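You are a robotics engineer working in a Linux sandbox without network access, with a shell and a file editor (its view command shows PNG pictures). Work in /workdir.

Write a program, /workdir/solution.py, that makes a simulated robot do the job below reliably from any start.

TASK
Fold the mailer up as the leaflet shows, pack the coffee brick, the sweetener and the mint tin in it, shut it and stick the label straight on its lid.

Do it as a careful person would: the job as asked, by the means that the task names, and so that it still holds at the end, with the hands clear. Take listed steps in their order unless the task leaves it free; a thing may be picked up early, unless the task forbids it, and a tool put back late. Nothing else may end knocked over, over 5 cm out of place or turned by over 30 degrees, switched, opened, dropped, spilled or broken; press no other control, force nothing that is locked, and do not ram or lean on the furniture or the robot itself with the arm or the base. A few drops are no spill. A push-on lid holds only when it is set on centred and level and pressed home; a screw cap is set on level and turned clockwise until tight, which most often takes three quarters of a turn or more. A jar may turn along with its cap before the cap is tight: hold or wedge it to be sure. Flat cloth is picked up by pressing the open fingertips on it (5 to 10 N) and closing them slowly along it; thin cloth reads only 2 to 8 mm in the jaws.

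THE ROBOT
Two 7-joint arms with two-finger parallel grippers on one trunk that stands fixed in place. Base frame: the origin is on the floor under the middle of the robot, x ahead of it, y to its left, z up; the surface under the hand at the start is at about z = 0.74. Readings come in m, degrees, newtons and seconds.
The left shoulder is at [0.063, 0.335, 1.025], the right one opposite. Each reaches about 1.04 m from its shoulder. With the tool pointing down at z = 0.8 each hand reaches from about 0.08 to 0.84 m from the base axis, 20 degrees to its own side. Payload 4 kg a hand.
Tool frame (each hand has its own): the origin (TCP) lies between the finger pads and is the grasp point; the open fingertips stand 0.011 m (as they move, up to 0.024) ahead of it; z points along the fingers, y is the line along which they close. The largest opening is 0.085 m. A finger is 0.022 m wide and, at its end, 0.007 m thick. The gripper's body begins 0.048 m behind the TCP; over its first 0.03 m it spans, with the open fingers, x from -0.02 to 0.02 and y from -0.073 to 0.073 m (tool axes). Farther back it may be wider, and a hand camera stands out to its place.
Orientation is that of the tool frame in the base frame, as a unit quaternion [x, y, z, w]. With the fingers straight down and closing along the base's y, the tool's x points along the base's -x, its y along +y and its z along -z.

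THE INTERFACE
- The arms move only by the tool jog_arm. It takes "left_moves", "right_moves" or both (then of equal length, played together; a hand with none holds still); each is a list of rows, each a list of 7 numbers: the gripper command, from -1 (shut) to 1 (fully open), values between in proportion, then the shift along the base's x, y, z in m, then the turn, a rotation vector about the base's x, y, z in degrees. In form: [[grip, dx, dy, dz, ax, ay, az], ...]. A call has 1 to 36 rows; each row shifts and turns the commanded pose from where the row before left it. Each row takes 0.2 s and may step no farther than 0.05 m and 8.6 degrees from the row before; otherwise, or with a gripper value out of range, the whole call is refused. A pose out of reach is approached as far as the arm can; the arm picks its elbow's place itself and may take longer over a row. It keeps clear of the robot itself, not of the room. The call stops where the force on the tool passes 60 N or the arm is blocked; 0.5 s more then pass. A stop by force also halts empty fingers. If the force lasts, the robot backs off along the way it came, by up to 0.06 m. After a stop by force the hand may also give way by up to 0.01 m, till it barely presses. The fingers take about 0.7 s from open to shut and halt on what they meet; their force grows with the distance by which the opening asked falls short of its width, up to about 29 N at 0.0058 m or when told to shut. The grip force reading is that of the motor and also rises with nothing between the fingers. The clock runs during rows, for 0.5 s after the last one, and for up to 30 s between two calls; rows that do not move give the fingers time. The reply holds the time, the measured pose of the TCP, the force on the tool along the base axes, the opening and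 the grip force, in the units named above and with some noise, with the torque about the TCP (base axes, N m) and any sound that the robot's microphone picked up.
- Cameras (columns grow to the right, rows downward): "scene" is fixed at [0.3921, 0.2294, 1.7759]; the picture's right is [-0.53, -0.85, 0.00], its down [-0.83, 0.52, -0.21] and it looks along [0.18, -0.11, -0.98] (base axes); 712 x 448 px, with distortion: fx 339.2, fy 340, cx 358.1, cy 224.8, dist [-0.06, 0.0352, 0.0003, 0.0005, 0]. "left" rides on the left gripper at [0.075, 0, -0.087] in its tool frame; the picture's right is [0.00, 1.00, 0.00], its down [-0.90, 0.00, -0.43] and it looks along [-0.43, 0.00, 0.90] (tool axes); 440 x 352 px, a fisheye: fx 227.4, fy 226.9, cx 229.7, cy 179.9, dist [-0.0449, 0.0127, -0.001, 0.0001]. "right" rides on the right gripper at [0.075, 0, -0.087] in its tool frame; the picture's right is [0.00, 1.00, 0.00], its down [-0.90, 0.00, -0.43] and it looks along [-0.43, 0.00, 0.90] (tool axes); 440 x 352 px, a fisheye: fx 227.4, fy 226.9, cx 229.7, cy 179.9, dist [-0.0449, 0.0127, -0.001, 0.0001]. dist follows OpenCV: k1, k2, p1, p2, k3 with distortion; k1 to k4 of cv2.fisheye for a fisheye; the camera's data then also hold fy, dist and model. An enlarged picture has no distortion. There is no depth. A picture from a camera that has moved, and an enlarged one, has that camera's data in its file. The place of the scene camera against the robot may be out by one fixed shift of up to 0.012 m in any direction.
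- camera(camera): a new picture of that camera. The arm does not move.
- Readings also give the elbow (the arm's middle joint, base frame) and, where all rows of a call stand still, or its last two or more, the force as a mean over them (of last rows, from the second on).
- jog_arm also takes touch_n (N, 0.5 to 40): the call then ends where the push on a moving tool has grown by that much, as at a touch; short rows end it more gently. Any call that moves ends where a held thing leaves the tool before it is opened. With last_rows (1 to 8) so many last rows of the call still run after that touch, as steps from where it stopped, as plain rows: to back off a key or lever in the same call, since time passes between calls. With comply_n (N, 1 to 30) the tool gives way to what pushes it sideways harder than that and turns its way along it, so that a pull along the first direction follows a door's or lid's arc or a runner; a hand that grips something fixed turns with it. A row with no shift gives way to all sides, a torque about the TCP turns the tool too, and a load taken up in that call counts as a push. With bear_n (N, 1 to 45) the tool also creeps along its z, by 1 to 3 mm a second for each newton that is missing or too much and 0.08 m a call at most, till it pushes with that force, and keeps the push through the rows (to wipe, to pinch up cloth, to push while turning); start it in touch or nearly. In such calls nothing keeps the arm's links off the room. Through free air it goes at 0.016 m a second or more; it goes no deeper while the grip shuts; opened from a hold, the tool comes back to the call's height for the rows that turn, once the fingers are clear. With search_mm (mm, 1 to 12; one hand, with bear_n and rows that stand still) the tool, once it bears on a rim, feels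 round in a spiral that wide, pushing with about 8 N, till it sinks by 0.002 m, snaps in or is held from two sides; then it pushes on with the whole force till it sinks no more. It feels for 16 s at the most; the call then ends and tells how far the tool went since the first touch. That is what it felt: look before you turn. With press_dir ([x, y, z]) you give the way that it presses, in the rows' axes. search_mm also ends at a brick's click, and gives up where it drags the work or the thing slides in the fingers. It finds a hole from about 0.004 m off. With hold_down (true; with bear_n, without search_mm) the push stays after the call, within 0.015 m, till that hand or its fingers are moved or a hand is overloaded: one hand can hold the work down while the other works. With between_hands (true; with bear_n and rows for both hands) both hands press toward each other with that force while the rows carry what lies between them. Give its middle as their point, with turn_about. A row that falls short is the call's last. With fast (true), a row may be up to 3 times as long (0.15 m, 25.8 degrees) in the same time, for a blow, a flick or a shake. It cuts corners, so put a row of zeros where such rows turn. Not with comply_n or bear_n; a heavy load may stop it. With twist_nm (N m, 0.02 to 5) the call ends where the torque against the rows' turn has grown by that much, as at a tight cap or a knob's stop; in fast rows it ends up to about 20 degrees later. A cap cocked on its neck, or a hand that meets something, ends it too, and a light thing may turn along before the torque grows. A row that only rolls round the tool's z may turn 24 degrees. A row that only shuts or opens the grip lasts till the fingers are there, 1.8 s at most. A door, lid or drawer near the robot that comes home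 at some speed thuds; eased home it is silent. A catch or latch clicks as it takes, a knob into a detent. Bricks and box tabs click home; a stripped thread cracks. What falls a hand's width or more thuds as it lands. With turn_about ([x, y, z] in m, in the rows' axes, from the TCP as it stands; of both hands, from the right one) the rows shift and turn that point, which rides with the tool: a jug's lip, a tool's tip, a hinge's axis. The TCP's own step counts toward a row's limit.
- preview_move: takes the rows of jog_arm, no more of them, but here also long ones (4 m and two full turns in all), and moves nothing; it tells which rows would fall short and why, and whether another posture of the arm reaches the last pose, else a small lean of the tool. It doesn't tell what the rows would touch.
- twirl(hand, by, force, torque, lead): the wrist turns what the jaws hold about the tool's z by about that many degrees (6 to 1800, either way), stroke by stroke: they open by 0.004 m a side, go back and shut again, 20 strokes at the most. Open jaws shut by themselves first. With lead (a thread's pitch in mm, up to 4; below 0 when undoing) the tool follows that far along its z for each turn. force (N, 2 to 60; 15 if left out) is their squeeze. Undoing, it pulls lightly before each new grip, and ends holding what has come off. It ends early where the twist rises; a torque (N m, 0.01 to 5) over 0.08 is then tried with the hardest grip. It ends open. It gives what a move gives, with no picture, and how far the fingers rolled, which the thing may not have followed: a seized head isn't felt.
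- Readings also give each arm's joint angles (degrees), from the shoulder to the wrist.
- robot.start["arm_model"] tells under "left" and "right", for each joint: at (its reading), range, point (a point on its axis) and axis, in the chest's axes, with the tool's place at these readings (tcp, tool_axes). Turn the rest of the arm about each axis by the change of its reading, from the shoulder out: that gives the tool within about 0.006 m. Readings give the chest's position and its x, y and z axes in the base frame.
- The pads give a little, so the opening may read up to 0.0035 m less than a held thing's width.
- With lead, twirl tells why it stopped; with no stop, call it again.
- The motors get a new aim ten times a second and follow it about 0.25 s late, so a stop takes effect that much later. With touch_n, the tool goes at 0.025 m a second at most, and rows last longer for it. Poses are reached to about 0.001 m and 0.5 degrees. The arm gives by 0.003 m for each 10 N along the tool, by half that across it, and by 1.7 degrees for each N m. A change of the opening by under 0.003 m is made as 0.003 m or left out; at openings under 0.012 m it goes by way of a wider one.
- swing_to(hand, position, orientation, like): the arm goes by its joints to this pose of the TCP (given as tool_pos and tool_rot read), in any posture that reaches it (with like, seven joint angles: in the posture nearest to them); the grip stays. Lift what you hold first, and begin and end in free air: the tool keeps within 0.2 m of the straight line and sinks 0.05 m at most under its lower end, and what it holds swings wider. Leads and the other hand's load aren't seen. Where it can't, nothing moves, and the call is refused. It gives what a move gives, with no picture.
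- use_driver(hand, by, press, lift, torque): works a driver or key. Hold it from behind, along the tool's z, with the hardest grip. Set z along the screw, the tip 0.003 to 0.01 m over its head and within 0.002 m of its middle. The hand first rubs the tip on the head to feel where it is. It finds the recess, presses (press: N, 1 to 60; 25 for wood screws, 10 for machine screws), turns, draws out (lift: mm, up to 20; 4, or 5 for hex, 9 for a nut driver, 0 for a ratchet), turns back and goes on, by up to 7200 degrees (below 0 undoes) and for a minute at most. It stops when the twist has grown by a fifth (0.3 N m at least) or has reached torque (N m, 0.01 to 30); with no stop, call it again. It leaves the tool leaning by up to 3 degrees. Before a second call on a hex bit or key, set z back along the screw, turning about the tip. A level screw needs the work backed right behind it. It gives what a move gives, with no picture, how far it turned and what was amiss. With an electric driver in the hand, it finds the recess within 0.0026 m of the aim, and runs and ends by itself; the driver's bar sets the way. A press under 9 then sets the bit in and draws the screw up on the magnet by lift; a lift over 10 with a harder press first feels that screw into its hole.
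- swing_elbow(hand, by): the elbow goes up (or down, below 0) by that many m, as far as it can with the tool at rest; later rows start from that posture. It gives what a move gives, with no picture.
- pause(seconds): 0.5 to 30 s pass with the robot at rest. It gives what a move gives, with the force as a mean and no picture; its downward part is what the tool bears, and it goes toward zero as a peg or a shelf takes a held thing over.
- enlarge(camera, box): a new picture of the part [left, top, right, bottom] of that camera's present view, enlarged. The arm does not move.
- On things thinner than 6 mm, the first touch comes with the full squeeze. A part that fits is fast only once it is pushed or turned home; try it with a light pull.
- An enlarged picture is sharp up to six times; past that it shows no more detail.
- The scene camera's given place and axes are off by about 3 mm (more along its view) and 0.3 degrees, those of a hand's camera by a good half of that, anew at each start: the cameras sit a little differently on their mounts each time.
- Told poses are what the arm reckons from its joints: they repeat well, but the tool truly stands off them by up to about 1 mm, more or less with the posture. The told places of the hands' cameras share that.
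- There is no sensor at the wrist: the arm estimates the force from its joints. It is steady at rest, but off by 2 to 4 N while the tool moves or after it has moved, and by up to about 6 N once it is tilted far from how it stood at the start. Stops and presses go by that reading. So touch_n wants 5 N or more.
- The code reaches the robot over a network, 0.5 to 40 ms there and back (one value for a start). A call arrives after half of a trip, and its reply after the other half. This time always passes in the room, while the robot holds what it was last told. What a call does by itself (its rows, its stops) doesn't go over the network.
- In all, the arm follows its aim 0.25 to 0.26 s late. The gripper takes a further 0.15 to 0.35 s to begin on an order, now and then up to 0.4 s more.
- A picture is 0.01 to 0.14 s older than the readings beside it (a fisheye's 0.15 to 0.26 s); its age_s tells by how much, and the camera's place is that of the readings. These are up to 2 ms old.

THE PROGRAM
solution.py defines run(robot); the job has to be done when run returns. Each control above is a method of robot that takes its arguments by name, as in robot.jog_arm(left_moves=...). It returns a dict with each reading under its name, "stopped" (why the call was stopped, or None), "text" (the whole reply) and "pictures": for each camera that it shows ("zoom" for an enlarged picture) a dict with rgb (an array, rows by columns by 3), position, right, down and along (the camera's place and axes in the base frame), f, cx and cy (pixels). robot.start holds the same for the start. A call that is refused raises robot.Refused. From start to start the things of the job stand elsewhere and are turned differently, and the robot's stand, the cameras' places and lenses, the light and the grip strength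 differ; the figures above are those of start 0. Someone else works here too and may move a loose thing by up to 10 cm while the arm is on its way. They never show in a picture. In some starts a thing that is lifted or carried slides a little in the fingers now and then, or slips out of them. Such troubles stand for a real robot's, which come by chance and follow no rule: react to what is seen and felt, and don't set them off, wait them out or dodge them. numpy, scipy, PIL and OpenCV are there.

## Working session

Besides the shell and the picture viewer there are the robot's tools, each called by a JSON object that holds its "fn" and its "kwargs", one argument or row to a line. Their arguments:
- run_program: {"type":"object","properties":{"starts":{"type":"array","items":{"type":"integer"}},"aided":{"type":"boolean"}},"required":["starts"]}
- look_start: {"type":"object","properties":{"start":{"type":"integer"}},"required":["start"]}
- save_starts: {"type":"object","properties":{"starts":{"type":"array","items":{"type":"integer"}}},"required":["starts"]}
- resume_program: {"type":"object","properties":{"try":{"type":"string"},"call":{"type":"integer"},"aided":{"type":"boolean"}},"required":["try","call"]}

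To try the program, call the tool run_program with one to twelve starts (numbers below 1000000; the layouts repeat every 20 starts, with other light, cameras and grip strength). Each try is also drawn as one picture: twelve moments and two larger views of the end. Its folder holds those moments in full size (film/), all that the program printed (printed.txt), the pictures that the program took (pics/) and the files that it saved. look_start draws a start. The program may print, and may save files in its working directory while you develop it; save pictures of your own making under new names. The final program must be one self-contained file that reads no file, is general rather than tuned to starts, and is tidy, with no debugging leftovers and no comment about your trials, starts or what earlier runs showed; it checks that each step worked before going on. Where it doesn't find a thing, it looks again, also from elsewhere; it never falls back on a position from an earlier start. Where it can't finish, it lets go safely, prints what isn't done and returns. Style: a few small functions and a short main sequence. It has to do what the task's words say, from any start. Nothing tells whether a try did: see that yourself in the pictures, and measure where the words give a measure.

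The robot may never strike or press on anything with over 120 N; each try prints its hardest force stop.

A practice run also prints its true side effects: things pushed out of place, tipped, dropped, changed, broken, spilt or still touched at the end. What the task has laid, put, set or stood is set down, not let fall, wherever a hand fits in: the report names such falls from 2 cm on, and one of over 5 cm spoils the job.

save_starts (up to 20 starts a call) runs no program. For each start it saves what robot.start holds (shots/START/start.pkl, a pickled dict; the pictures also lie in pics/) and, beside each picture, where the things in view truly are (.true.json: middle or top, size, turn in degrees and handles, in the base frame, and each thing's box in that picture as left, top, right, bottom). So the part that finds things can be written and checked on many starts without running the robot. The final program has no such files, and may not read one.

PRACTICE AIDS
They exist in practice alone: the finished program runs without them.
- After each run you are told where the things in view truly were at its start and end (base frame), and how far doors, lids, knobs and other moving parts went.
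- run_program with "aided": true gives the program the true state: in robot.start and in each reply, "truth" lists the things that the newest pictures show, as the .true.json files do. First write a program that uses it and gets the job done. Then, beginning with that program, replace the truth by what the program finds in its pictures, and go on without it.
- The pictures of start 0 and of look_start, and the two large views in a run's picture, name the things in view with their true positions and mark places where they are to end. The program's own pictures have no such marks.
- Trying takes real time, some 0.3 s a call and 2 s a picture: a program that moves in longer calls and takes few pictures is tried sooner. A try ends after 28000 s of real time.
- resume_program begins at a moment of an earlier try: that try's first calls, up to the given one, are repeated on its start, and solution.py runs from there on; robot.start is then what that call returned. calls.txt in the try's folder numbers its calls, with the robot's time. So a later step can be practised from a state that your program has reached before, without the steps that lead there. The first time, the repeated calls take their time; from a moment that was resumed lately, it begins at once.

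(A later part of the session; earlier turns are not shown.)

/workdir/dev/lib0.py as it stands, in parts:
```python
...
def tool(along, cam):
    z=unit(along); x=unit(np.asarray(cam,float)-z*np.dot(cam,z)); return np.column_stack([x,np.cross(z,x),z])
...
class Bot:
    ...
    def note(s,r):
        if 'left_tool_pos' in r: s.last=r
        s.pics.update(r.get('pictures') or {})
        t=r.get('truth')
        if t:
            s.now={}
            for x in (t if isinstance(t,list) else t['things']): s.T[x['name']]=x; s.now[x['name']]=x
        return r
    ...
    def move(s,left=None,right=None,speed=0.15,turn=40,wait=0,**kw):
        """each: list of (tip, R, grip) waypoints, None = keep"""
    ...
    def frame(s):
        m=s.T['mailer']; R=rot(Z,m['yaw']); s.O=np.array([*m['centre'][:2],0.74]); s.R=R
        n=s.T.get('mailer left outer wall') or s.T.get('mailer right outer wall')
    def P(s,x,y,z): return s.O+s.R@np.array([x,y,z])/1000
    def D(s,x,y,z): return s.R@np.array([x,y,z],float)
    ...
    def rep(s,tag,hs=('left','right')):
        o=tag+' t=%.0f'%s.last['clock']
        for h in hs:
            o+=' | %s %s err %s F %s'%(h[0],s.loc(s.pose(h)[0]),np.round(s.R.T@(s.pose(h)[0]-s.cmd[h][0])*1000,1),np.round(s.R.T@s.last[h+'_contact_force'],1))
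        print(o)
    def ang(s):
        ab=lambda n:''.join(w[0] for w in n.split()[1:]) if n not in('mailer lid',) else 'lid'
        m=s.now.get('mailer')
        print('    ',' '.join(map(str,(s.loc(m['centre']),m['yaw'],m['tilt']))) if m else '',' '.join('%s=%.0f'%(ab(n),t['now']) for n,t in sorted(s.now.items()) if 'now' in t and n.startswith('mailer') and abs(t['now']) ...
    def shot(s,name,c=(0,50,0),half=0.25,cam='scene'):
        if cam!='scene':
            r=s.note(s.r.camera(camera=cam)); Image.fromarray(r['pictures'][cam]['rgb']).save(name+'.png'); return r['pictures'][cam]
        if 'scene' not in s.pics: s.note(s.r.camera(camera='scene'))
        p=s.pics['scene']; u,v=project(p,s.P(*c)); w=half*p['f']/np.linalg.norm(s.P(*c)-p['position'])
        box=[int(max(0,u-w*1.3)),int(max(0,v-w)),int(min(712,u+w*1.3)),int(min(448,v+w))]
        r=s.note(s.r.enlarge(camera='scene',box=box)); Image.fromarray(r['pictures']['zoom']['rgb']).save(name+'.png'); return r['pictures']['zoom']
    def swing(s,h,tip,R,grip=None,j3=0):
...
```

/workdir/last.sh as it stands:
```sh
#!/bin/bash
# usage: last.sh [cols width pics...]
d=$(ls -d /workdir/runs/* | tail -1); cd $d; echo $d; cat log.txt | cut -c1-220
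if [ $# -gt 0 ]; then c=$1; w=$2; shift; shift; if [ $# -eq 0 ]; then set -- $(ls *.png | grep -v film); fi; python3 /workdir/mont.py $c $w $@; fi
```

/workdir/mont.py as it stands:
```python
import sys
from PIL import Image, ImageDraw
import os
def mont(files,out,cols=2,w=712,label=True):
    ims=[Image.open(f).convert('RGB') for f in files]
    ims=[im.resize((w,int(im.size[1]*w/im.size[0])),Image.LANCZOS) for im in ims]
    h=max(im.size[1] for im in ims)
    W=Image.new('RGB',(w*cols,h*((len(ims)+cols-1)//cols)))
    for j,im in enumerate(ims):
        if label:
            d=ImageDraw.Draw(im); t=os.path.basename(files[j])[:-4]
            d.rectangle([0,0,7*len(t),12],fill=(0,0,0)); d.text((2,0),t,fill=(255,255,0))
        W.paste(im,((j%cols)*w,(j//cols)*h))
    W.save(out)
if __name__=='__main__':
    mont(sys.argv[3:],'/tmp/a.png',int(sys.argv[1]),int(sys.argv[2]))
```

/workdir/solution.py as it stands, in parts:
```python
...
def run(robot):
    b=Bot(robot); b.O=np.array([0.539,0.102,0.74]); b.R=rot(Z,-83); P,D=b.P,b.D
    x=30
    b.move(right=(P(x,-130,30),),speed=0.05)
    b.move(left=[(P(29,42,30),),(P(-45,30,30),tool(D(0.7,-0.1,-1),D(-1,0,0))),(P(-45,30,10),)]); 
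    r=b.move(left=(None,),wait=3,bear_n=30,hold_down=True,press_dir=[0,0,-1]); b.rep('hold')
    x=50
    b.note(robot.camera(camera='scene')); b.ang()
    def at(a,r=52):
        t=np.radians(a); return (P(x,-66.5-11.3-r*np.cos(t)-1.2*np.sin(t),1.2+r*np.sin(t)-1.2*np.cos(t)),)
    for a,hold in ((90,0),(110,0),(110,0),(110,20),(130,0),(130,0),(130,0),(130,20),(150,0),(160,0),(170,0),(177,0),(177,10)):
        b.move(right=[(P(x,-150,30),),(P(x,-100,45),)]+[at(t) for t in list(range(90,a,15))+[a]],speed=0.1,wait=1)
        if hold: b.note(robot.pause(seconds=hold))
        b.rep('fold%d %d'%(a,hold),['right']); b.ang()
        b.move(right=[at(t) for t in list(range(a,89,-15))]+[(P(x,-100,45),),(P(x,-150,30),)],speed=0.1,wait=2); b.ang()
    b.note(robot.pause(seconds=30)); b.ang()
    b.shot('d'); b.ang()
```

{"fn": "resume_program", "kwargs": {
  "try": "runs/013_start12",
  "call": 15,
  "aided": true
}}

```text
start 12: the program ran to its end; ended at 178 s after 35 calls; force stops 0; side effects: parcel is still touched; picture: runs/014_start12/film.png
truly, at the start (base frame, m): mailer middle [0.539, 0.102, 0.741], turned -83.0 degrees; coffee brick middle [0.475, 0.422, 0.751], turned 156.0 degrees; mailer inside top [0.543, 0.102, 0.743], turned -83.0 degrees; sweetener middle [0.728, 0.353, 0.75], turned -139.0 degrees; mint tin middle [0.823, 0.344, 0.75], turned -29.0 degrees; label middle [0.71, -0.226, 0.815], turned -93.0 degrees; mailer left inner wall middle [0.513, 0.313, 0.741], turned to 0.0 degrees (shut 90.0, open 0.0); mailer left wall top middle [0.518, 0.276, 0.741], turned to 0.0 degrees (shut 90.0, open 0.0); mailer right front ear middle [0.455, -0.039, 0.741], turned to -0.0 degrees (shut 90.0, open 0.0); mailer left outer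 wall middle [0.522, 0.239, 0.741], turned to 0.0 degrees (shut 90.0, open 0.0); mailer front wall middle [0.439, 0.09, 0.741], turned to 0.0 degrees (shut 90.0, open 0.0); mailer left back ear middle [0.622, 0.243, 0.741], turned to 0.0 degrees (shut 90.0, open 0.0); mailer right outer wall middle [0.555, -0.035, 0.741], turned to 0.0 degrees (shut 90.0, open 0.0); mailer left front ear middle [0.424, 0.219, 0.741], turned to -0.0 degrees (shut 90.0, open 0.0); mailer right wall top middle [0.56, -0.073, 0.741], turned to 0.0 degrees (shut 90.0, open 0.0); mailer right inner wall middle [0.564, -0.11, 0.741], turned to 0.0 degrees (shut 90.0, open 0.0)
truly, at the end (base frame, m): mailer middle [0.544, 0.128, 0.741], turned -79.0 degrees; coffee brick middle [0.475, 0.422, 0.751], turned 156.0 degrees; mailer inside top [0.548, 0.129, 0.743], turned -79.0 degrees; sweetener middle [0.729, 0.357, 0.75], turned -142.0 degrees; mint tin middle [0.823, 0.344, 0.75], turned -29.0 degrees; label middle [0.71, -0.226, 0.815], turned -93.0 degrees; mailer back wall middle [0.644, 0.147, 0.741], turned to 0.0 degrees (shut 90.0, open 0.0); mailer right front ear middle [0.475, -0.018, 0.757], turned to -0.0 degrees (shut 90.0, open 0.0); mailer front wall middle [0.449, 0.11, 0.757], turned to 27.2 degrees (shut 90.0, open 0.0); mailer left outer wall middle [0.518, 0.264, 0.742], turned to 0.1 degrees (shut 90.0, open 0.0); mailer left back ear middle [0.618, 0.275, 0.742], turned to 0.0 degrees (shut 90.0, open 0.0); mailer left wall top middle [0.511, 0.301, 0.742], turned to -0.1 degrees (shut 90.0, open 0.0); mailer left front ear middle [0.425, 0.238, 0.757], turned to -0.0 degrees (shut 90.0, open 0.0); mailer right outer wall middle [0.571, -0.007, 0.742], turned to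 0.2 degrees (shut 90.0, open 0.0); mailer right back ear middle [0.667, 0.02, 0.742], turned to 0.2 degrees (shut 90.0, open 0.0); mailer lid middle [0.741, 0.166, 0.742], turned to -0.0 degrees (shut 90.0, open 0.0)
truly, parts that move: mailer left inner wall turns from 90 (shut) to 0 (open) degrees: 0 at the start, 0 to 0 on the way, 0 at the end; mailer left wall top turns from 90 (shut) to 0 (open) degrees: 0 at the start, -0.1 to 0 on the way, -0.1 at the end; mailer right front ear turns from 90 (shut) to 0 (open) degrees: -0 at the start, -0 to -0 on the way, -0 at the end; mailer left outer wall turns from 90 (shut) to 0 (open) degrees: 0 at the start, 0 to 0.2 on the way, 0.1 at the end; mailer front wall turns from 90 (shut) to 0 (open) degrees: 0 at the start, 0 to 64.1 on the way, 27.2 at the end; mailer left back ear turns from 90 (shut) to 0 (open) degrees: 0 at the start, 0 to 0 on the way, 0 at the end; mailer right outer wall turns from 90 (shut) to 0 (open) degrees: 0 at the start, 0 to 0.4 on the way, 0.2 at the end; mailer left front ear turns from 90 (shut) to 0 (open) degrees: -0 at the start, -0 to -0 on the way, -0 at the end
```

```bash
cd /workdir && ./last.sh 1 712
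```

```text
/workdir/runs/014_start12
hold t=27 | l [-39.2  24.3   9.2] err [0. 0. 0.] F [ 3.6 -2.9 28.9] | r [  30.6 -127.    29.8] err [ 0.6  3.  -0.2] F [-2.   1.2 -1.2]
     [-24.3   7.    1. ] -79.0 0 fw=32
fold90 0 t=29 | r [ 50.9 -75.8  52.5] err [ 0.9  3.2 -0.7] F [-0.5  1.4 -0.3]
     [-24.2   8.    1. ] -79.0 0 fw=30
     [-25.2   8.1   1. ] -79.0 0 fw=29
fold110 0 t=33 | r [ 51.2 -57.8  49.9] err [ 1.2  3.4 -0.6] F [-1.3  2.3 -0.4]
     [-25.2   8.1   1. ] -79.0 0 fw=29
     [-25.2   8.1   1. ] -79.0 0 fw=29
fold110 0 t=38 | r [ 51.1 -58.1  50.3] err [ 1.1  3.1 -0.2] F [-0.1  0.7 -0.8]
     [-25.2   8.1   1. ] -79.0 0 fw=29
     [-25.2   8.1   1. ] -79.0 0 fw=28
fold110 20 t=63 | r [ 51.1 -58.6  49.7] err [ 1.1  2.6 -0.8] F [-0.3  1.1 -1.9]
     [-25.2   8.1   1. ] -79.0 0 fw=28
     [-25.2   8.1   1. ] -79.0 0 fw=28
fold130 0 t=68 | r [ 51.8 -42.5  40.8] err [ 1.8  2.8 -1. ] F [-2.8  1.2 -1.9]
     [-25.2   8.1   1. ] -79.0 0 fw=28
     [-25.2   8.1   1. ] -79.0 0 fw=28
fold130 0 t=73 | r [ 51.5 -42.4  41. ] err [ 1.5  2.8 -0.8] F [-0.4  1.  -1.8]
     [-25.2   8.1   1. ] -79.0 0 fw=28
     [-25.2   8.1   1. ] -79.0 0 fw=28
fold130 0 t=78 | r [ 51.8 -42.6  40.3] err [ 1.8  2.7 -1.5] F [-0.6  0.9 -0.8]
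     [-25.2   8.1   1. ] -79.0 0 fw=28
     [-25.2   8.1   1. ] -79.0 0 fw=28
fold130 20 t=104 | r [ 51.3 -42.2  40.8] err [ 1.3  3.1 -1. ] F [-0.3  0.5 -1.1]
     [-25.2   8.1   1. ] -79.0 0 fw=28
     [-25.2   8.1   1. ] -79.0 0 fw=28
fold150 0 t=109 | r [ 51.7 -30.2  27.6] err [ 1.7  3.1 -0.6] F [ 0.1  2.  -0.1]
     [-25.2   8.1   1. ] -79.0 0 fw=28
     [-25.2   8.1   1. ] -79.0 0 fw=28
fold160 0 t=115 | r [ 51.9 -26.6  18.7] err [ 1.9  2.8 -1.4] F [-1.1  1.6 -1.8]
     [-25.2   8.1   1. ] -79.0 0 fw=28
     [-25.2   8.1   1. ] -79.0 0 fw=28
fold170 0 t=121 | r [ 51.5 -23.8  11. ] err [ 1.5  3.  -0.4] F [0.2 0.7 1. ]
     [-25.2   8.1   1. ] -79.0 0 fw=28
     [-25.2   8.1   1. ] -79.0 0 fw=28
fold177 0 t=127 | r [ 51.7 -22.6   4.3] err [ 1.7  3.4 -0.8] F [-0.9  0.2 -0.5]
     [-25.2   8.1   1. ] -79.0 0 fw=28
     [-25.2   8.1   1. ] -79.0 0 fw=28
fold177 10 t=145 | r [ 51.2 -22.5   3.4] err [ 1.2  3.4 -1.7] F [-0.3  1.   0.3]
     [-25.2   8.1   1. ] -79.0 0 fw=28
     [-25.2   8.1   1. ] -79.0 0 fw=27
     [-25.2   8.1   1. ] -79.0 0 fw=27
     [-25.2   8.1   1. ] -79.0 0 fw=27
```

```bash
cd /workdir && cat > dev/e1.py <<'EOF'
def run(robot):
    b=Bot(robot); b.frame(); P,D=b.P,b.D
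    x=45
    b.swing('left',P(-60,40,150),tool(D(0.7,-0.1,-1),D(-1,0,0)),-1)
    RR=tool(D(0,0,-1),D(0,-1,0))
    b.move(left=[(P(0,45,30),),(P(0,45,11),)],right=[(P(x,-152,60),RR,-1),(P(x,-152,4),)]); 
    r=b.move(left=(None,),wait=8,bear_n=35,hold_down=True,press_dir=[0,0,-1]); b.rep('hold')
    x=10
    def arc(a,k,dz=0):
        t=np.radians(a); return (P(x,-66.5-11.3-68.5*np.cos(t)+k,68.5*np.sin(t)+dz),)
    b.move(right=[(P(x+15,-152,4),),(P(x+15,-152,-0.5),)],speed=0.05); x=25
    b.move(right=[(P(x,-146,-0.5),),(P(x,-134,-0.5),)],speed=0.03,wait=1); b.rep('push'); b.ang()
    b.move(right=[arc(a,12) for a in (6,14,22,30,38)]+[(P(x,-155,40),)],speed=0.2); b.rep('arc'); b.ang()
    b.move(right=[(P(x,-155,3),),(P(x,-135,3),)]+[arc(a,8,-12) for a in (25,35,45,55)]+[(P(x,-100,45),)],speed=0.06); b.rep('second'); b.ang()
    x=70
    b.move(right=[(P(25,-150,30),),(P(x,-150,30),)],speed=0.1)
    b.note(robot.camera(camera='scene')); b.ang()
    def at(a,r=52):
        t=np.radians(a); return (P(x,-64.5-11.3-r*np.cos(t)-1.2*np.sin(t),1.2+r*np.sin(t)-1.2*np.cos(t)),)
    for a,hold in ((90,0),(110,0),(110,0),(110,20),(130,0),(130,0),(130,20),(150,0),(160,0),(170,0),(177,0),(177,10)):
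        b.move(right=[(P(x,-150,20),),(P(x,-130,30),),(P(x,-100,45),)]+[at(t) for t in list(range(90,a,15))+[a]],speed=0.1,wait=1)
        if hold: b.note(robot.pause(seconds=hold))
        b.rep('fold%d %d'%(a,hold),['right']); b.ang()
        b.move(right=[at(t) for t in list(range(a,89,-15))]+[(P(x,-100,45),),(P(x,-150,30),)],speed=0.1,wait=2); b.ang()
    b.note(robot.pause(seconds=30)); b.ang()
    b.shot('d'); b.ang()
EOF
cat dev/lib0.py dev/e1.py > solution.py
```

```text
(no output)
```

{"fn": "run_program", "kwargs": {
  "starts": [12],
  "aided": true
}}

```text
start 12: the program ran to its end; ended at 169 s after 39 calls; force stops 0; side effects: parcel is still touched; picture: runs/015_start12/film.png
truly, at the start (base frame, m): mailer middle [0.539, 0.102, 0.741], turned -83.0 degrees; coffee brick middle [0.475, 0.422, 0.751], turned 156.0 degrees; mailer inside top [0.543, 0.102, 0.743], turned -83.0 degrees; sweetener middle [0.728, 0.353, 0.75], turned -139.0 degrees; mint tin middle [0.823, 0.344, 0.75], turned -29.0 degrees; label middle [0.71, -0.226, 0.815], turned -93.0 degrees; mailer left inner wall middle [0.513, 0.313, 0.741], turned to 0.0 degrees (shut 90.0, open 0.0); mailer left wall top middle [0.518, 0.276, 0.741], turned to 0.0 degrees (shut 90.0, open 0.0); mailer right front ear middle [0.455, -0.039, 0.741], turned to -0.0 degrees (shut 90.0, open 0.0); mailer left outer wall middle [0.522, 0.239, 0.741], turned to 0.0 degrees (shut 90.0, open 0.0); mailer front wall middle [0.439, 0.09, 0.741], turned to 0.0 degrees (shut 90.0, open 0.0); mailer left back ear middle [0.622, 0.243, 0.741], turned to 0.0 degrees (shut 90.0, open 0.0); mailer right outer wall middle [0.555, -0.035, 0.741], turned to 0.0 degrees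 (shut 90.0, open 0.0); mailer left front ear middle [0.424, 0.219, 0.741], turned to -0.0 degrees (shut 90.0, open 0.0); mailer right wall top middle [0.56, -0.073, 0.741], turned to 0.0 degrees (shut 90.0, open 0.0); mailer right inner wall middle [0.564, -0.11, 0.741], turned to 0.0 degrees (shut 90.0, open 0.0)
truly, at the end (base frame, m): mailer middle [0.546, 0.1, 0.741], turned -82.0 degrees; coffee brick middle [0.475, 0.422, 0.751], turned 156.0 degrees; mailer inside top [0.55, 0.101, 0.743], turned -82.0 degrees; sweetener middle [0.728, 0.353, 0.75], turned -139.0 degrees; mint tin middle [0.823, 0.344, 0.75], turned -29.0 degrees; label middle [0.71, -0.226, 0.815], turned -93.0 degrees; mailer back wall middle [0.647, 0.114, 0.741], turned to 0.0 degrees (shut 90.0, open 0.0); mailer right front ear middle [0.48, -0.031, 0.777], turned to -45.0 degrees (shut 90.0, open 0.0); mailer front wall middle [0.484, 0.092, 0.776], turned to 96.6 degrees (shut 90.0, open 0.0); mailer left back ear middle [0.628, 0.243, 0.742], turned to 0.2 degrees (shut 90.0, open 0.0); mailer left outer wall middle [0.528, 0.237, 0.742], turned to 0.1 degrees (shut 90.0, open 0.0); mailer right back ear middle [0.663, -0.015, 0.742], turned to 0.1 degrees (shut 90.0, open 0.0); mailer lid middle [0.745, 0.127, 0.742], turned to -0.0 degrees (shut 90.0, open 0.0); mailer right outer wall middle [0.565, -0.036, 0.742], turned to 0.1 degrees (shut 90.0, open 0.0); mailer left front ear middle [0.447, 0.209, 0.777], turned to -45.0 degrees (shut 90.0, open 0.0); mailer left wall top middle [0.523, 0.275, 0.742], turned to -0.1 degrees (shut 90.0, open 0.0)
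truly, parts that move: mailer left inner wall turns from 90 (shut) to 0 (open) degrees: 0 at the start, 0 to 0 on the way, 0 at the end; mailer left wall top turns from 90 (shut) to 0 (open) degrees: 0 at the start, -0.1 to 0 on the way, -0.1 at the end; mailer right front ear turns from 90 (shut) to 0 (open) degrees: -0 at the start, -78.8 to -0 on the way, -45 at the end; mailer left outer wall turns from 90 (shut) to 0 (open) degrees: 0 at the start, 0 to 0.4 on the way, 0.1 at the end; mailer front wall turns from 90 (shut) to 0 (open) degrees: 0 at the start, 0 to 161.5 on the way, 96.6 at the end; mailer left back ear turns from 90 (shut) to 0 (open) degrees: 0 at the start, 0 to 0.2 on the way, 0.2 at the end; mailer right outer wall turns from 90 (shut) to 0 (open) degrees: 0 at the start, 0 to 0.3 on the way, 0.1 at the end; mailer left front ear turns from 90 (shut) to 0 (open) degrees: -0 at the start, -78.8 to -0 on the way, -45 at the end
```

```bash
cd /workdir && ./last.sh 1 712
```

```text
/workdir/runs/015_start12
   swing left [19.1, 43.1, 38.2, 89.0, -60.8, 79.0, -59.7]
hold t=12 | l [ 0.1 45.6  8.9] err [0. 0. 0.] F [ -7.3 -11.5  34.6] | r [  44.9 -152.4    4.3] err [-0.1 -0.4  0.3] F [ 0.   1.2 -0.1]
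push t=14 | l [ 0.6 50.7  8.9] err [ 0.5  5.1 -0. ] F [-5.6 -3.8 34.2] | r [  25.2 -141.7    0.6] err [ 0.2 -7.7  1.1] F [  2.3 -11.4   3.8]
     [0.6 5.  1. ] -83.0 0 
arc t=16 | l [ 0.8 51.3  9. ] err [0.7 5.7 0.1] F [-3.8 -2.7 34.2] | r [  25.5 -155.    39.5] err [ 0.5  0.  -0.5] F [ 0.6  1.9 -1.3]
     [1.7 5.8 1. ] -83.0 0 fw=10
second t=19 | l [ 0.8 51.3  9. ] err [0.7 5.7 0.1] F [-3.6 -2.3 33.8] | r [  24.4 -104.3   45.5] err [-0.6 -4.3  0.5] F [-1.3 -3.7  0.9]
     [1.7 5.8 1. ] -83.0 0 fw=63
     [1.7 5.8 1. ] -83.0 0 fw=29
fold90 0 t=23 | r [ 69.4 -79.9  53.2] err [-0.6 -2.9  0. ] F [-1.8 -2.9 -0.7]
     [1.7 5.8 1. ] -82.0 0 fw=84
     [1.7 5.8 1. ] -82.0 0 fw=40
fold110 0 t=28 | r [ 69.5 -61.1  51.4] err [-0.5 -1.9  0.9] F [-2.4 -1.7  2.1]
     [1.7 5.8 1. ] -82.0 0 fw=102
     [1.7 5.8 1. ] -82.0 0 fw=51
fold110 0 t=33 | r [ 70.2 -60.2  51.6] err [ 0.2 -1.1  1.1] F [-0.2 -1.7  1.8]
     [1.7 5.8 1. ] -82.0 0 fw=104
     [1.7 5.8 1. ] -82.0 0 fw=54
fold110 20 t=58 | r [ 70.8 -59.8  51.2] err [ 0.8 -0.7  0.7] F [-0.4 -0.1  1.3]
     [1.8 6.8 1. ] -82.0 0 fw=104
     [1.8 6.8 1. ] -82.0 0 fw=60
fold130 0 t=63 | r [ 70.  -42.9  43.6] err [0.  0.4 1.8] F [-1.2 -0.2  3.5]
     [1.8 6.8 1. ] -82.0 0 fw=125
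     [1.8 6.8 1. ] -82.0 0 fw=65
fold130 0 t=69 | r [ 70.2 -43.4  42.9] err [ 0.2 -0.1  1.1] F [-1.1 -0.8  0.4]
     [1.8 6.8 1. ] -82.0 0 fw=125
     [1.8 6.8 1. ] -82.0 0 fw=68
fold130 20 t=94 | r [ 71.2 -42.9  43.2] err [1.2 0.3 1.4] F [ 0.7 -2.8  1.5]
     [1.8 6.8 1. ] -82.0 0 fw=125
     [1.8 6.8 1. ] -82.0 0 fw=74
fold150 0 t=100 | r [ 70.5 -32.1  33.7] err [ 0.5 -0.8  5.5] F [ 1.5 -4.5  9.3]
     [1.8 6.8 1. ] -82.0 0 fw=141 lfe=-12 rfe=-12
     [1.8 6.8 1. ] -82.0 0 fw=78
fold160 0 t=106 | r [ 71.  -30.2  29.3] err [ 1.  -2.9  9.2] F [  1.9 -10.2  17.1]
     [1.8 6.8 1. ] -82.0 0 fw=147 lfe=-25 rfe=-25
     [1.8 6.8 1. ] -82.0 0 fw=81 lfe=-11 rfe=-11
fold170 0 t=112 | r [ 70.9 -26.3  22.8] err [ 0.9 -1.5 11.4] F [ 5.  -8.6 18.8]
     [1.8 6.8 1. ] -82.0 0 fw=156 lfe=-55 rfe=-55
     [1.8 6.8 1. ] -82.0 0 fw=86 lfe=-33 rfe=-33
fold177 0 t=119 | r [ 71.  -24.3  18. ] err [ 1.  -0.4 12.9] F [ 3.1 -8.7 21.9]
     [1.8 6.8 1. ] -82.0 0 fw=161 lfe=-78 rfe=-78
     [1.8 6.8 1. ] -82.0 0 fw=90 lfe=-37 rfe=-37
fold177 10 t=136 | r [ 70.8 -24.5  17.8] err [ 0.8 -0.5 12.7] F [ 4.2 -8.4 22.3]
     [1.8 6.8 1. ] -82.0 0 fw=162 lfe=-79 rfe=-79
     [1.8 6.8 1. ] -82.0 0 fw=97 lfe=-45 rfe=-45
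     [2.8 6.7 1. ] -82.0 0 fw=97 lfe=-45 rfe=-45
     [2.8 6.7 1. ] -82.0 0 fw=97 lfe=-45 rfe=-45
```

```bash
cd /workdir; ls; ls dev runs; cat dev/lib0.py; cat dev/e1.py; cat last.sh
```

```text
dev
last.sh
mont.py
pics
runs
shots
solution.py
start0
viz.py
dev:
e1.py
e2.py
e3.py
lib0.py

runs:
002_start10
003_start10
004_start12
005_start12
006_start12
007_start12
008_start12
009_start12
010_start12
011_start12
012_start12
013_start12
014_start12
015_start12
import numpy as np, cv2, pickle
from scipy.spatial.transform import Rotation as Rot
from PIL import Image
np.set_printoptions(precision=4, suppress=True, linewidth=160)
X, Y, Z = np.eye(3)
def unit(v): v=np.asarray(v,float); return v/np.linalg.norm(v)
def rot(axis,deg): return Rot.from_rotvec(np.radians(deg)*unit(axis)).as_matrix()
def tool(along, cam):
    z=unit(along); x=unit(np.asarray(cam,float)-z*np.dot(cam,z)); return np.column_stack([x,np.cross(z,x),z])
def project(p,P):
    P=np.asarray(P,float); d=P-np.asarray(p['position'])
    x,y,z=d@np.asarray(p['right']),d@np.asarray(p['down']),d@np.asarray(p['along'])
    k=p.get('dist'); fy=p.get('fy',p['f'])
    if p.get('model')=='fisheye':
        r=np.hypot(x,y)+1e-12; t=np.arctan2(r,z); td=t*(1+k[0]*t**2+k[1]*t**4+k[2]*t**6+k[3]*t**8)
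        u,v=x/r*td,y/r*td
    else:
        u,v=x/z,y/z
        if k is not None:
            r2=u*u+v*v; s=1+k[0]*r2+k[1]*r2**2+k[4]*r2**3
            u,v=u*s+2*k[2]*u*v+k[3]*(r2+2*u*u),v*s+k[2]*(r2+2*v*v)+2*k[3]*u*v
    return np.stack([p['f']*u+p['cx'],fy*v+p['cy']],-1)
TIP=0.0235
LOG=open('log.txt','w')
def print(*a): LOG.write(' '.join(map(str,a))+'\n'); LOG.flush()
class Bot:
    def __init__(s,robot):
        s.r=robot; s.last=robot.start; s.cmd={}; s.grip={}; s.pics=dict(robot.start.get('pictures',{})); s.T={}; s.n=0
        for h in ('left','right'):
            s.cmd[h]=s.pose(h); s.grip[h]=float(np.clip(s.last[h+'_opening']/0.0425-1,-1,1))
            if s.grip[h]<-0.9: s.grip[h]=-1
        s.note(robot.start)
    def note(s,r):
        if 'left_tool_pos' in r: s.last=r
        s.pics.update(r.get('pictures') or {})
        t=r.get('truth')
        if t:
            s.now={}
            for x in (t if isinstance(t,list) else t['things']): s.T[x['name']]=x; s.now[x['name']]=x
        return r
    def pose(s,h):
        R=Rot.from_quat(s.last[h+'_tool_rot']).as_matrix()
        return np.array(s.last[h+'_tool_pos'])+R[:,2]*TIP,R
    def sync(s,h): s.cmd[h]=s.pose(h)
    def move(s,left=None,right=None,speed=0.15,turn=40,wait=0,**kw):
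        """each: list of (tip, R, grip) waypoints, None = keep"""
        W={h:(w if isinstance(w,list) else [w]) for h,w in (('left',left),('right',right)) if w is not None}
        rows={h:[] for h in W}
        for k in range(max(len(w) for w in W.values())):
            goal={};n=1
            for h,w in W.items():
                p0,R0=s.cmd[h]; g=list(w[min(k,len(w)-1)])+[None,None]
                p1=p0 if g[0] is None else np.asarray(g[0],float); R1=R0 if g[1] is None else g[1]
                if g[2] is not None: s.grip[h]=g[2]
                rv=Rot.from_matrix(R1@R0.T).as_rotvec(); goal[h]=(p0,R0,p1,R1,rv)
                n=max(n,int(np.ceil(np.linalg.norm(p1-p0)/(min(speed,0.22)*0.2)-1e-6)),int(np.ceil(np.degrees(np.linalg.norm(rv))/(min(turn,42)*0.2)-1e-6)))
            for h,(p0,R0,p1,R1,rv) in goal.items():
                prev=p0-R0[:,2]*TIP
                for i in range(1,n+1):
                    R=Rot.from_rotvec(rv*i/n).as_matrix()@R0; t=p0+(p1-p0)*i/n-R[:,2]*TIP
                    rows[h].append([float(s.grip[h]),*map(float,t-prev),*map(float,np.degrees(rv)/n)]); prev=t
                s.cmd[h]=(p1,R1)
        for h in rows: rows[h]+=[[float(s.grip[h]),0,0,0,0,0,0]]*wait
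        N=len(next(iter(rows.values())))
        for i in range(0,N,36):
            r=s.note(s.r.jog_arm(**{h+'_moves':v[i:i+36] for h,v in rows.items()},**kw)); s.n+=1
            for l in r['text'].split('\n'):
                if any(w in l for w in ('short','sound','click','heard','note','reach')): print('   TEXT',l[:200])
            if r['stopped']:
                print('   STOP',r['stopped'][:90])
                for h in rows: s.sync(h)
                break
        if 'bear_n' in kw or 'comply_n' in kw:
            for h in rows: s.sync(h)
        return r
    def frame(s):
        m=s.T['mailer']; R=rot(Z,m['yaw']); s.O=np.array([*m['centre'][:2],0.74]); s.R=R
        n=s.T.get('mailer left outer wall') or s.T.get('mailer right outer wall')
    def P(s,x,y,z): return s.O+s.R@np.array([x,y,z])/1000
    def D(s,x,y,z): return s.R@np.array([x,y,z],float)
    def loc(s,p): return np.round(s.R.T@(np.asarray(p)-s.O)*1000,1)
    def rep(s,tag,hs=('left','right')):
        o=tag+' t=%.0f'%s.last['clock']
        for h in hs:
            o+=' | %s %s err %s F %s'%(h[0],s.loc(s.pose(h)[0]),np.round(s.R.T@(s.pose(h)[0]-s.cmd[h][0])*1000,1),np.round(s.R.T@s.last[h+'_contact_force'],1))
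        print(o)
    def ang(s):
        ab=lambda n:''.join(w[0] for w in n.split()[1:]) if n not in('mailer lid',) else 'lid'
        m=s.now.get('mailer')
        print('    ',' '.join(map(str,(s.loc(m['centre']),m['yaw'],m['tilt']))) if m else '',' '.join('%s=%.0f'%(ab(n),t['now']) for n,t in sorted(s.now.items()) if 'now' in t and n.startswith('mailer') and abs(t['now'])>1.5))
    def shot(s,name,c=(0,50,0),half=0.25,cam='scene'):
        if cam!='scene':
            r=s.note(s.r.camera(camera=cam)); Image.fromarray(r['pictures'][cam]['rgb']).save(name+'.png'); return r['pictures'][cam]
        if 'scene' not in s.pics: s.note(s.r.camera(camera='scene'))
        p=s.pics['scene']; u,v=project(p,s.P(*c)); w=half*p['f']/np.linalg.norm(s.P(*c)-p['position'])
        box=[int(max(0,u-w*1.3)),int(max(0,v-w)),int(min(712,u+w*1.3)),int(min(448,v+w))]
        r=s.note(s.r.enlarge(camera='scene',box=box)); Image.fromarray(r['pictures']['zoom']['rgb']).save(name+'.png'); return r['pictures']['zoom']
    def swing(s,h,tip,R,grip=None,j3=0):
        t=np.asarray(tip)-R[:,2]*TIP; w=t-R[:,2]*0.31; sg=1 if h=='right' else -1
        j1=np.degrees(np.arctan2(sg*w[1]+0.335,w[0]-0.06))
        r=s.note(s.r.swing_to(hand=h,position=list(map(float,t)),orientation=list(map(float,Rot.from_matrix(R).as_quat())),like=[float(j1),40,j3,85,0,55,0]))
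        s.cmd[h]=(np.asarray(tip,float),R)
        if r['stopped']: print('   SWINGSTOP',r['stopped']); s.sync(h)
        if grip is not None and grip!=s.grip[h]: s.move(**{h:(None,None,grip)})
        print('   swing',h,s.last[h+'_joint angles'])
def run(robot):
    b=Bot(robot); b.frame(); P,D=b.P,b.D
    x=45
    b.swing('left',P(-60,40,150),tool(D(0.7,-0.1,-1),D(-1,0,0)),-1)
    RR=tool(D(0,0,-1),D(0,-1,0))
    b.move(left=[(P(0,45,30),),(P(0,45,11),)],right=[(P(x,-152,60),RR,-1),(P(x,-152,4),)]); 
    r=b.move(left=(None,),wait=8,bear_n=35,hold_down=True,press_dir=[0,0,-1]); b.rep('hold')
    x=10
    def arc(a,k,dz=0):
        t=np.radians(a); return (P(x,-66.5-11.3-68.5*np.cos(t)+k,68.5*np.sin(t)+dz),)
    b.move(right=[(P(x+15,-152,4),),(P(x+15,-152,-0.5),)],speed=0.05); x=25
    b.move(right=[(P(x,-146,-0.5),),(P(x,-134,-0.5),)],speed=0.03,wait=1); b.rep('push'); b.ang()
    b.move(right=[arc(a,12) for a in (6,14,22,30,38)]+[(P(x,-155,40),)],speed=0.2); b.rep('arc'); b.ang()
    b.move(right=[(P(x,-155,3),),(P(x,-135,3),)]+[arc(a,8,-12) for a in (25,35,45,55)]+[(P(x,-100,45),)],speed=0.06); b.rep('second'); b.ang()
    x=70
    b.move(right=[(P(25,-150,30),),(P(x,-150,30),)],speed=0.1)
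    b.note(robot.camera(camera='scene')); b.ang()
    def at(a,r=52):
        t=np.radians(a); return (P(x,-64.5-11.3-r*np.cos(t)-1.2*np.sin(t),1.2+r*np.sin(t)-1.2*np.cos(t)),)
    for a,hold in ((90,0),(110,0),(110,0),(110,20),(130,0),(130,0),(130,20),(150,0),(160,0),(170,0),(177,0),(177,10)):
        b.move(right=[(P(x,-150,20),),(P(x,-130,30),),(P(x,-100,45),)]+[at(t) for t in list(range(90,a,15))+[a]],speed=0.1,wait=1)
        if hold: b.note(robot.pause(seconds=hold))
        b.rep('fold%d %d'%(a,hold),['right']); b.ang()
        b.move(right=[at(t) for t in list(range(a,89,-15))]+[(P(x,-100,45),),(P(x,-150,30),)],speed=0.1,wait=2); b.ang()
    b.note(robot.pause(seconds=30)); b.ang()
    b.shot('d'); b.ang()
#!/bin/bash
# usage: last.sh [cols width pics...]
d=$(ls -d /workdir/runs/* | tail -1); cd $d; echo $d; cat log.txt | cut -c1-220
if [ $# -gt 0 ]; then c=$1; w=$2; shift; shift; if [ $# -eq 0 ]; then set -- $(ls *.png | grep -v film); fi; python3 /workdir/mont.py $c $w $@; fi
```

View /workdir/start0/pics/000_scene.png

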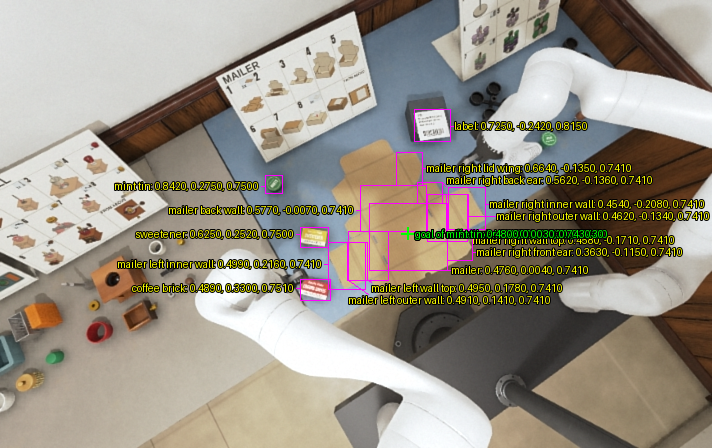

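```bash
cd /workdir; ./last.sh; ls runs/015_start12 runs/015_start12/film; cat runs/015_start12/calls.txt | head -60 | cut -c1-150
```

```text
/workdir/runs/015_start12
   swing left [19.1, 43.1, 38.2, 89.0, -60.8, 79.0, -59.7]
hold t=12 | l [ 0.1 45.6  8.9] err [0. 0. 0.] F [ -7.3 -11.5  34.6] | r [  44.9 -152.4    4.3] err [-0.1 -0.4  0.3] F [ 0.   1.2 -0.1]
push t=14 | l [ 0.6 50.7  8.9] err [ 0.5  5.1 -0. ] F [-5.6 -3.8 34.2] | r [  25.2 -141.7    0.6] err [ 0.2 -7.7  1.1] F [  2.3 -11.4   3.8]
     [0.6 5.  1. ] -83.0 0 
arc t=16 | l [ 0.8 51.3  9. ] err [0.7 5.7 0.1] F [-3.8 -2.7 34.2] | r [  25.5 -155.    39.5] err [ 0.5  0.  -0.5] F [ 0.6  1.9 -1.3]
     [1.7 5.8 1. ] -83.0 0 fw=10
second t=19 | l [ 0.8 51.3  9. ] err [0.7 5.7 0.1] F [-3.6 -2.3 33.8] | r [  24.4 -104.3   45.5] err [-0.6 -4.3  0.5] F [-1.3 -3.7  0.9]
     [1.7 5.8 1. ] -83.0 0 fw=63
     [1.7 5.8 1. ] -83.0 0 fw=29
fold90 0 t=23 | r [ 69.4 -79.9  53.2] err [-0.6 -2.9  0. ] F [-1.8 -2.9 -0.7]
     [1.7 5.8 1. ] -82.0 0 fw=84
     [1.7 5.8 1. ] -82.0 0 fw=40
fold110 0 t=28 | r [ 69.5 -61.1  51.4] err [-0.5 -1.9  0.9] F [-2.4 -1.7  2.1]
     [1.7 5.8 1. ] -82.0 0 fw=102
     [1.7 5.8 1. ] -82.0 0 fw=51
fold110 0 t=33 | r [ 70.2 -60.2  51.6] err [ 0.2 -1.1  1.1] F [-0.2 -1.7  1.8]
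     [1.7 5.8 1. ] -82.0 0 fw=104
     [1.7 5.8 1. ] -82.0 0 fw=54
fold110 20 t=58 | r [ 70.8 -59.8  51.2] err [ 0.8 -0.7  0.7] F [-0.4 -0.1  1.3]
     [1.8 6.8 1. ] -82.0 0 fw=104
     [1.8 6.8 1. ] -82.0 0 fw=60
fold130 0 t=63 | r [ 70.  -42.9  43.6] err [0.  0.4 1.8] F [-1.2 -0.2  3.5]
     [1.8 6.8 1. ] -82.0 0 fw=125
     [1.8 6.8 1. ] -82.0 0 fw=65
fold130 0 t=69 | r [ 70.2 -43.4  42.9] err [ 0.2 -0.1  1.1] F [-1.1 -0.8  0.4]
     [1.8 6.8 1. ] -82.0 0 fw=125
     [1.8 6.8 1. ] -82.0 0 fw=68
fold130 20 t=94 | r [ 71.2 -42.9  43.2] err [1.2 0.3 1.4] F [ 0.7 -2.8  1.5]
     [1.8 6.8 1. ] -82.0 0 fw=125
     [1.8 6.8 1. ] -82.0 0 fw=74
fold150 0 t=100 | r [ 70.5 -32.1  33.7] err [ 0.5 -0.8  5.5] F [ 1.5 -4.5  9.3]
     [1.8 6.8 1. ] -82.0 0 fw=141 lfe=-12 rfe=-12
     [1.8 6.8 1. ] -82.0 0 fw=78
fold160 0 t=106 | r [ 71.  -30.2  29.3] err [ 1.  -2.9  9.2] F [  1.9 -10.2  17.1]
     [1.8 6.8 1. ] -82.0 0 fw=147 lfe=-25 rfe=-25
     [1.8 6.8 1. ] -82.0 0 fw=81 lfe=-11 rfe=-11
fold170 0 t=112 | r [ 70.9 -26.3  22.8] err [ 0.9 -1.5 11.4] F [ 5.  -8.6 18.8]
     [1.8 6.8 1. ] -82.0 0 fw=156 lfe=-55 rfe=-55
     [1.8 6.8 1. ] -82.0 0 fw=86 lfe=-33 rfe=-33
fold177 0 t=119 | r [ 71.  -24.3  18. ] err [ 1.  -0.4 12.9] F [ 3.1 -8.7 21.9]
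     [1.8 6.8 1. ] -82.0 0 fw=161 lfe=-78 rfe=-78
     [1.8 6.8 1. ] -82.0 0 fw=90 lfe=-37 rfe=-37
fold177 10 t=136 | r [ 70.8 -24.5  17.8] err [ 0.8 -0.5 12.7] F [ 4.2 -8.4 22.3]
     [1.8 6.8 1. ] -82.0 0 fw=162 lfe=-79 rfe=-79
     [1.8 6.8 1. ] -82.0 0 fw=97 lfe=-45 rfe=-45
     [2.8 6.7 1. ] -82.0 0 fw=97 lfe=-45 rfe=-45
     [2.8 6.7 1. ] -82.0 0 fw=97 lfe=-45 rfe=-45
runs/015_start12:
calls.txt
d.png
film
film.png
log.txt
pics
printed.txt
solution.py

runs/015_start12/film:
00_0s.png
01_12s.png
02_19s.png
03_28s.png
04_58s.png
05_69s.png
06_74s.png
07_100s.png
08_112s.png
09_125s.png
10_136s.png
11_169s.png
1 5.2 s swing_to
2 7.4 s jog_arm
3 9.7 s jog_arm
4 12.0 s jog_arm
5 13.2 s jog_arm
6 14.5 s jog_arm
7 16.3 s jog_arm
8 19.3 s jog_arm
9 21.1 s jog_arm
10 21.2 s camera
11 23.3 s jog_arm
12 25.4 s jog_arm
13 28.0 s jog_arm
14 30.3 s jog_arm
15 32.8 s jog_arm
16 35.1 s jog_arm
17 37.7 s jog_arm
18 58.2 s pause
19 60.5 s jog_arm
20 63.2 s jog_arm
21 65.9 s jog_arm
22 68.6 s jog_arm
23 71.1 s jog_arm
24 73.9 s jog_arm
25 94.4 s pause
26 96.9 s jog_arm
27 99.8 s jog_arm
28 102.8 s jog_arm
29 105.9 s jog_arm
30 108.8 s jog_arm
31 112.1 s jog_arm
32 115.4 s jog_arm
33 118.7 s jog_arm
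34 121.9 s jog_arm
35 125.2 s jog_arm
36 135.7 s pause
37 138.8 s jog_arm
38 169.3 s pause
39 169.4 s enlarge
```

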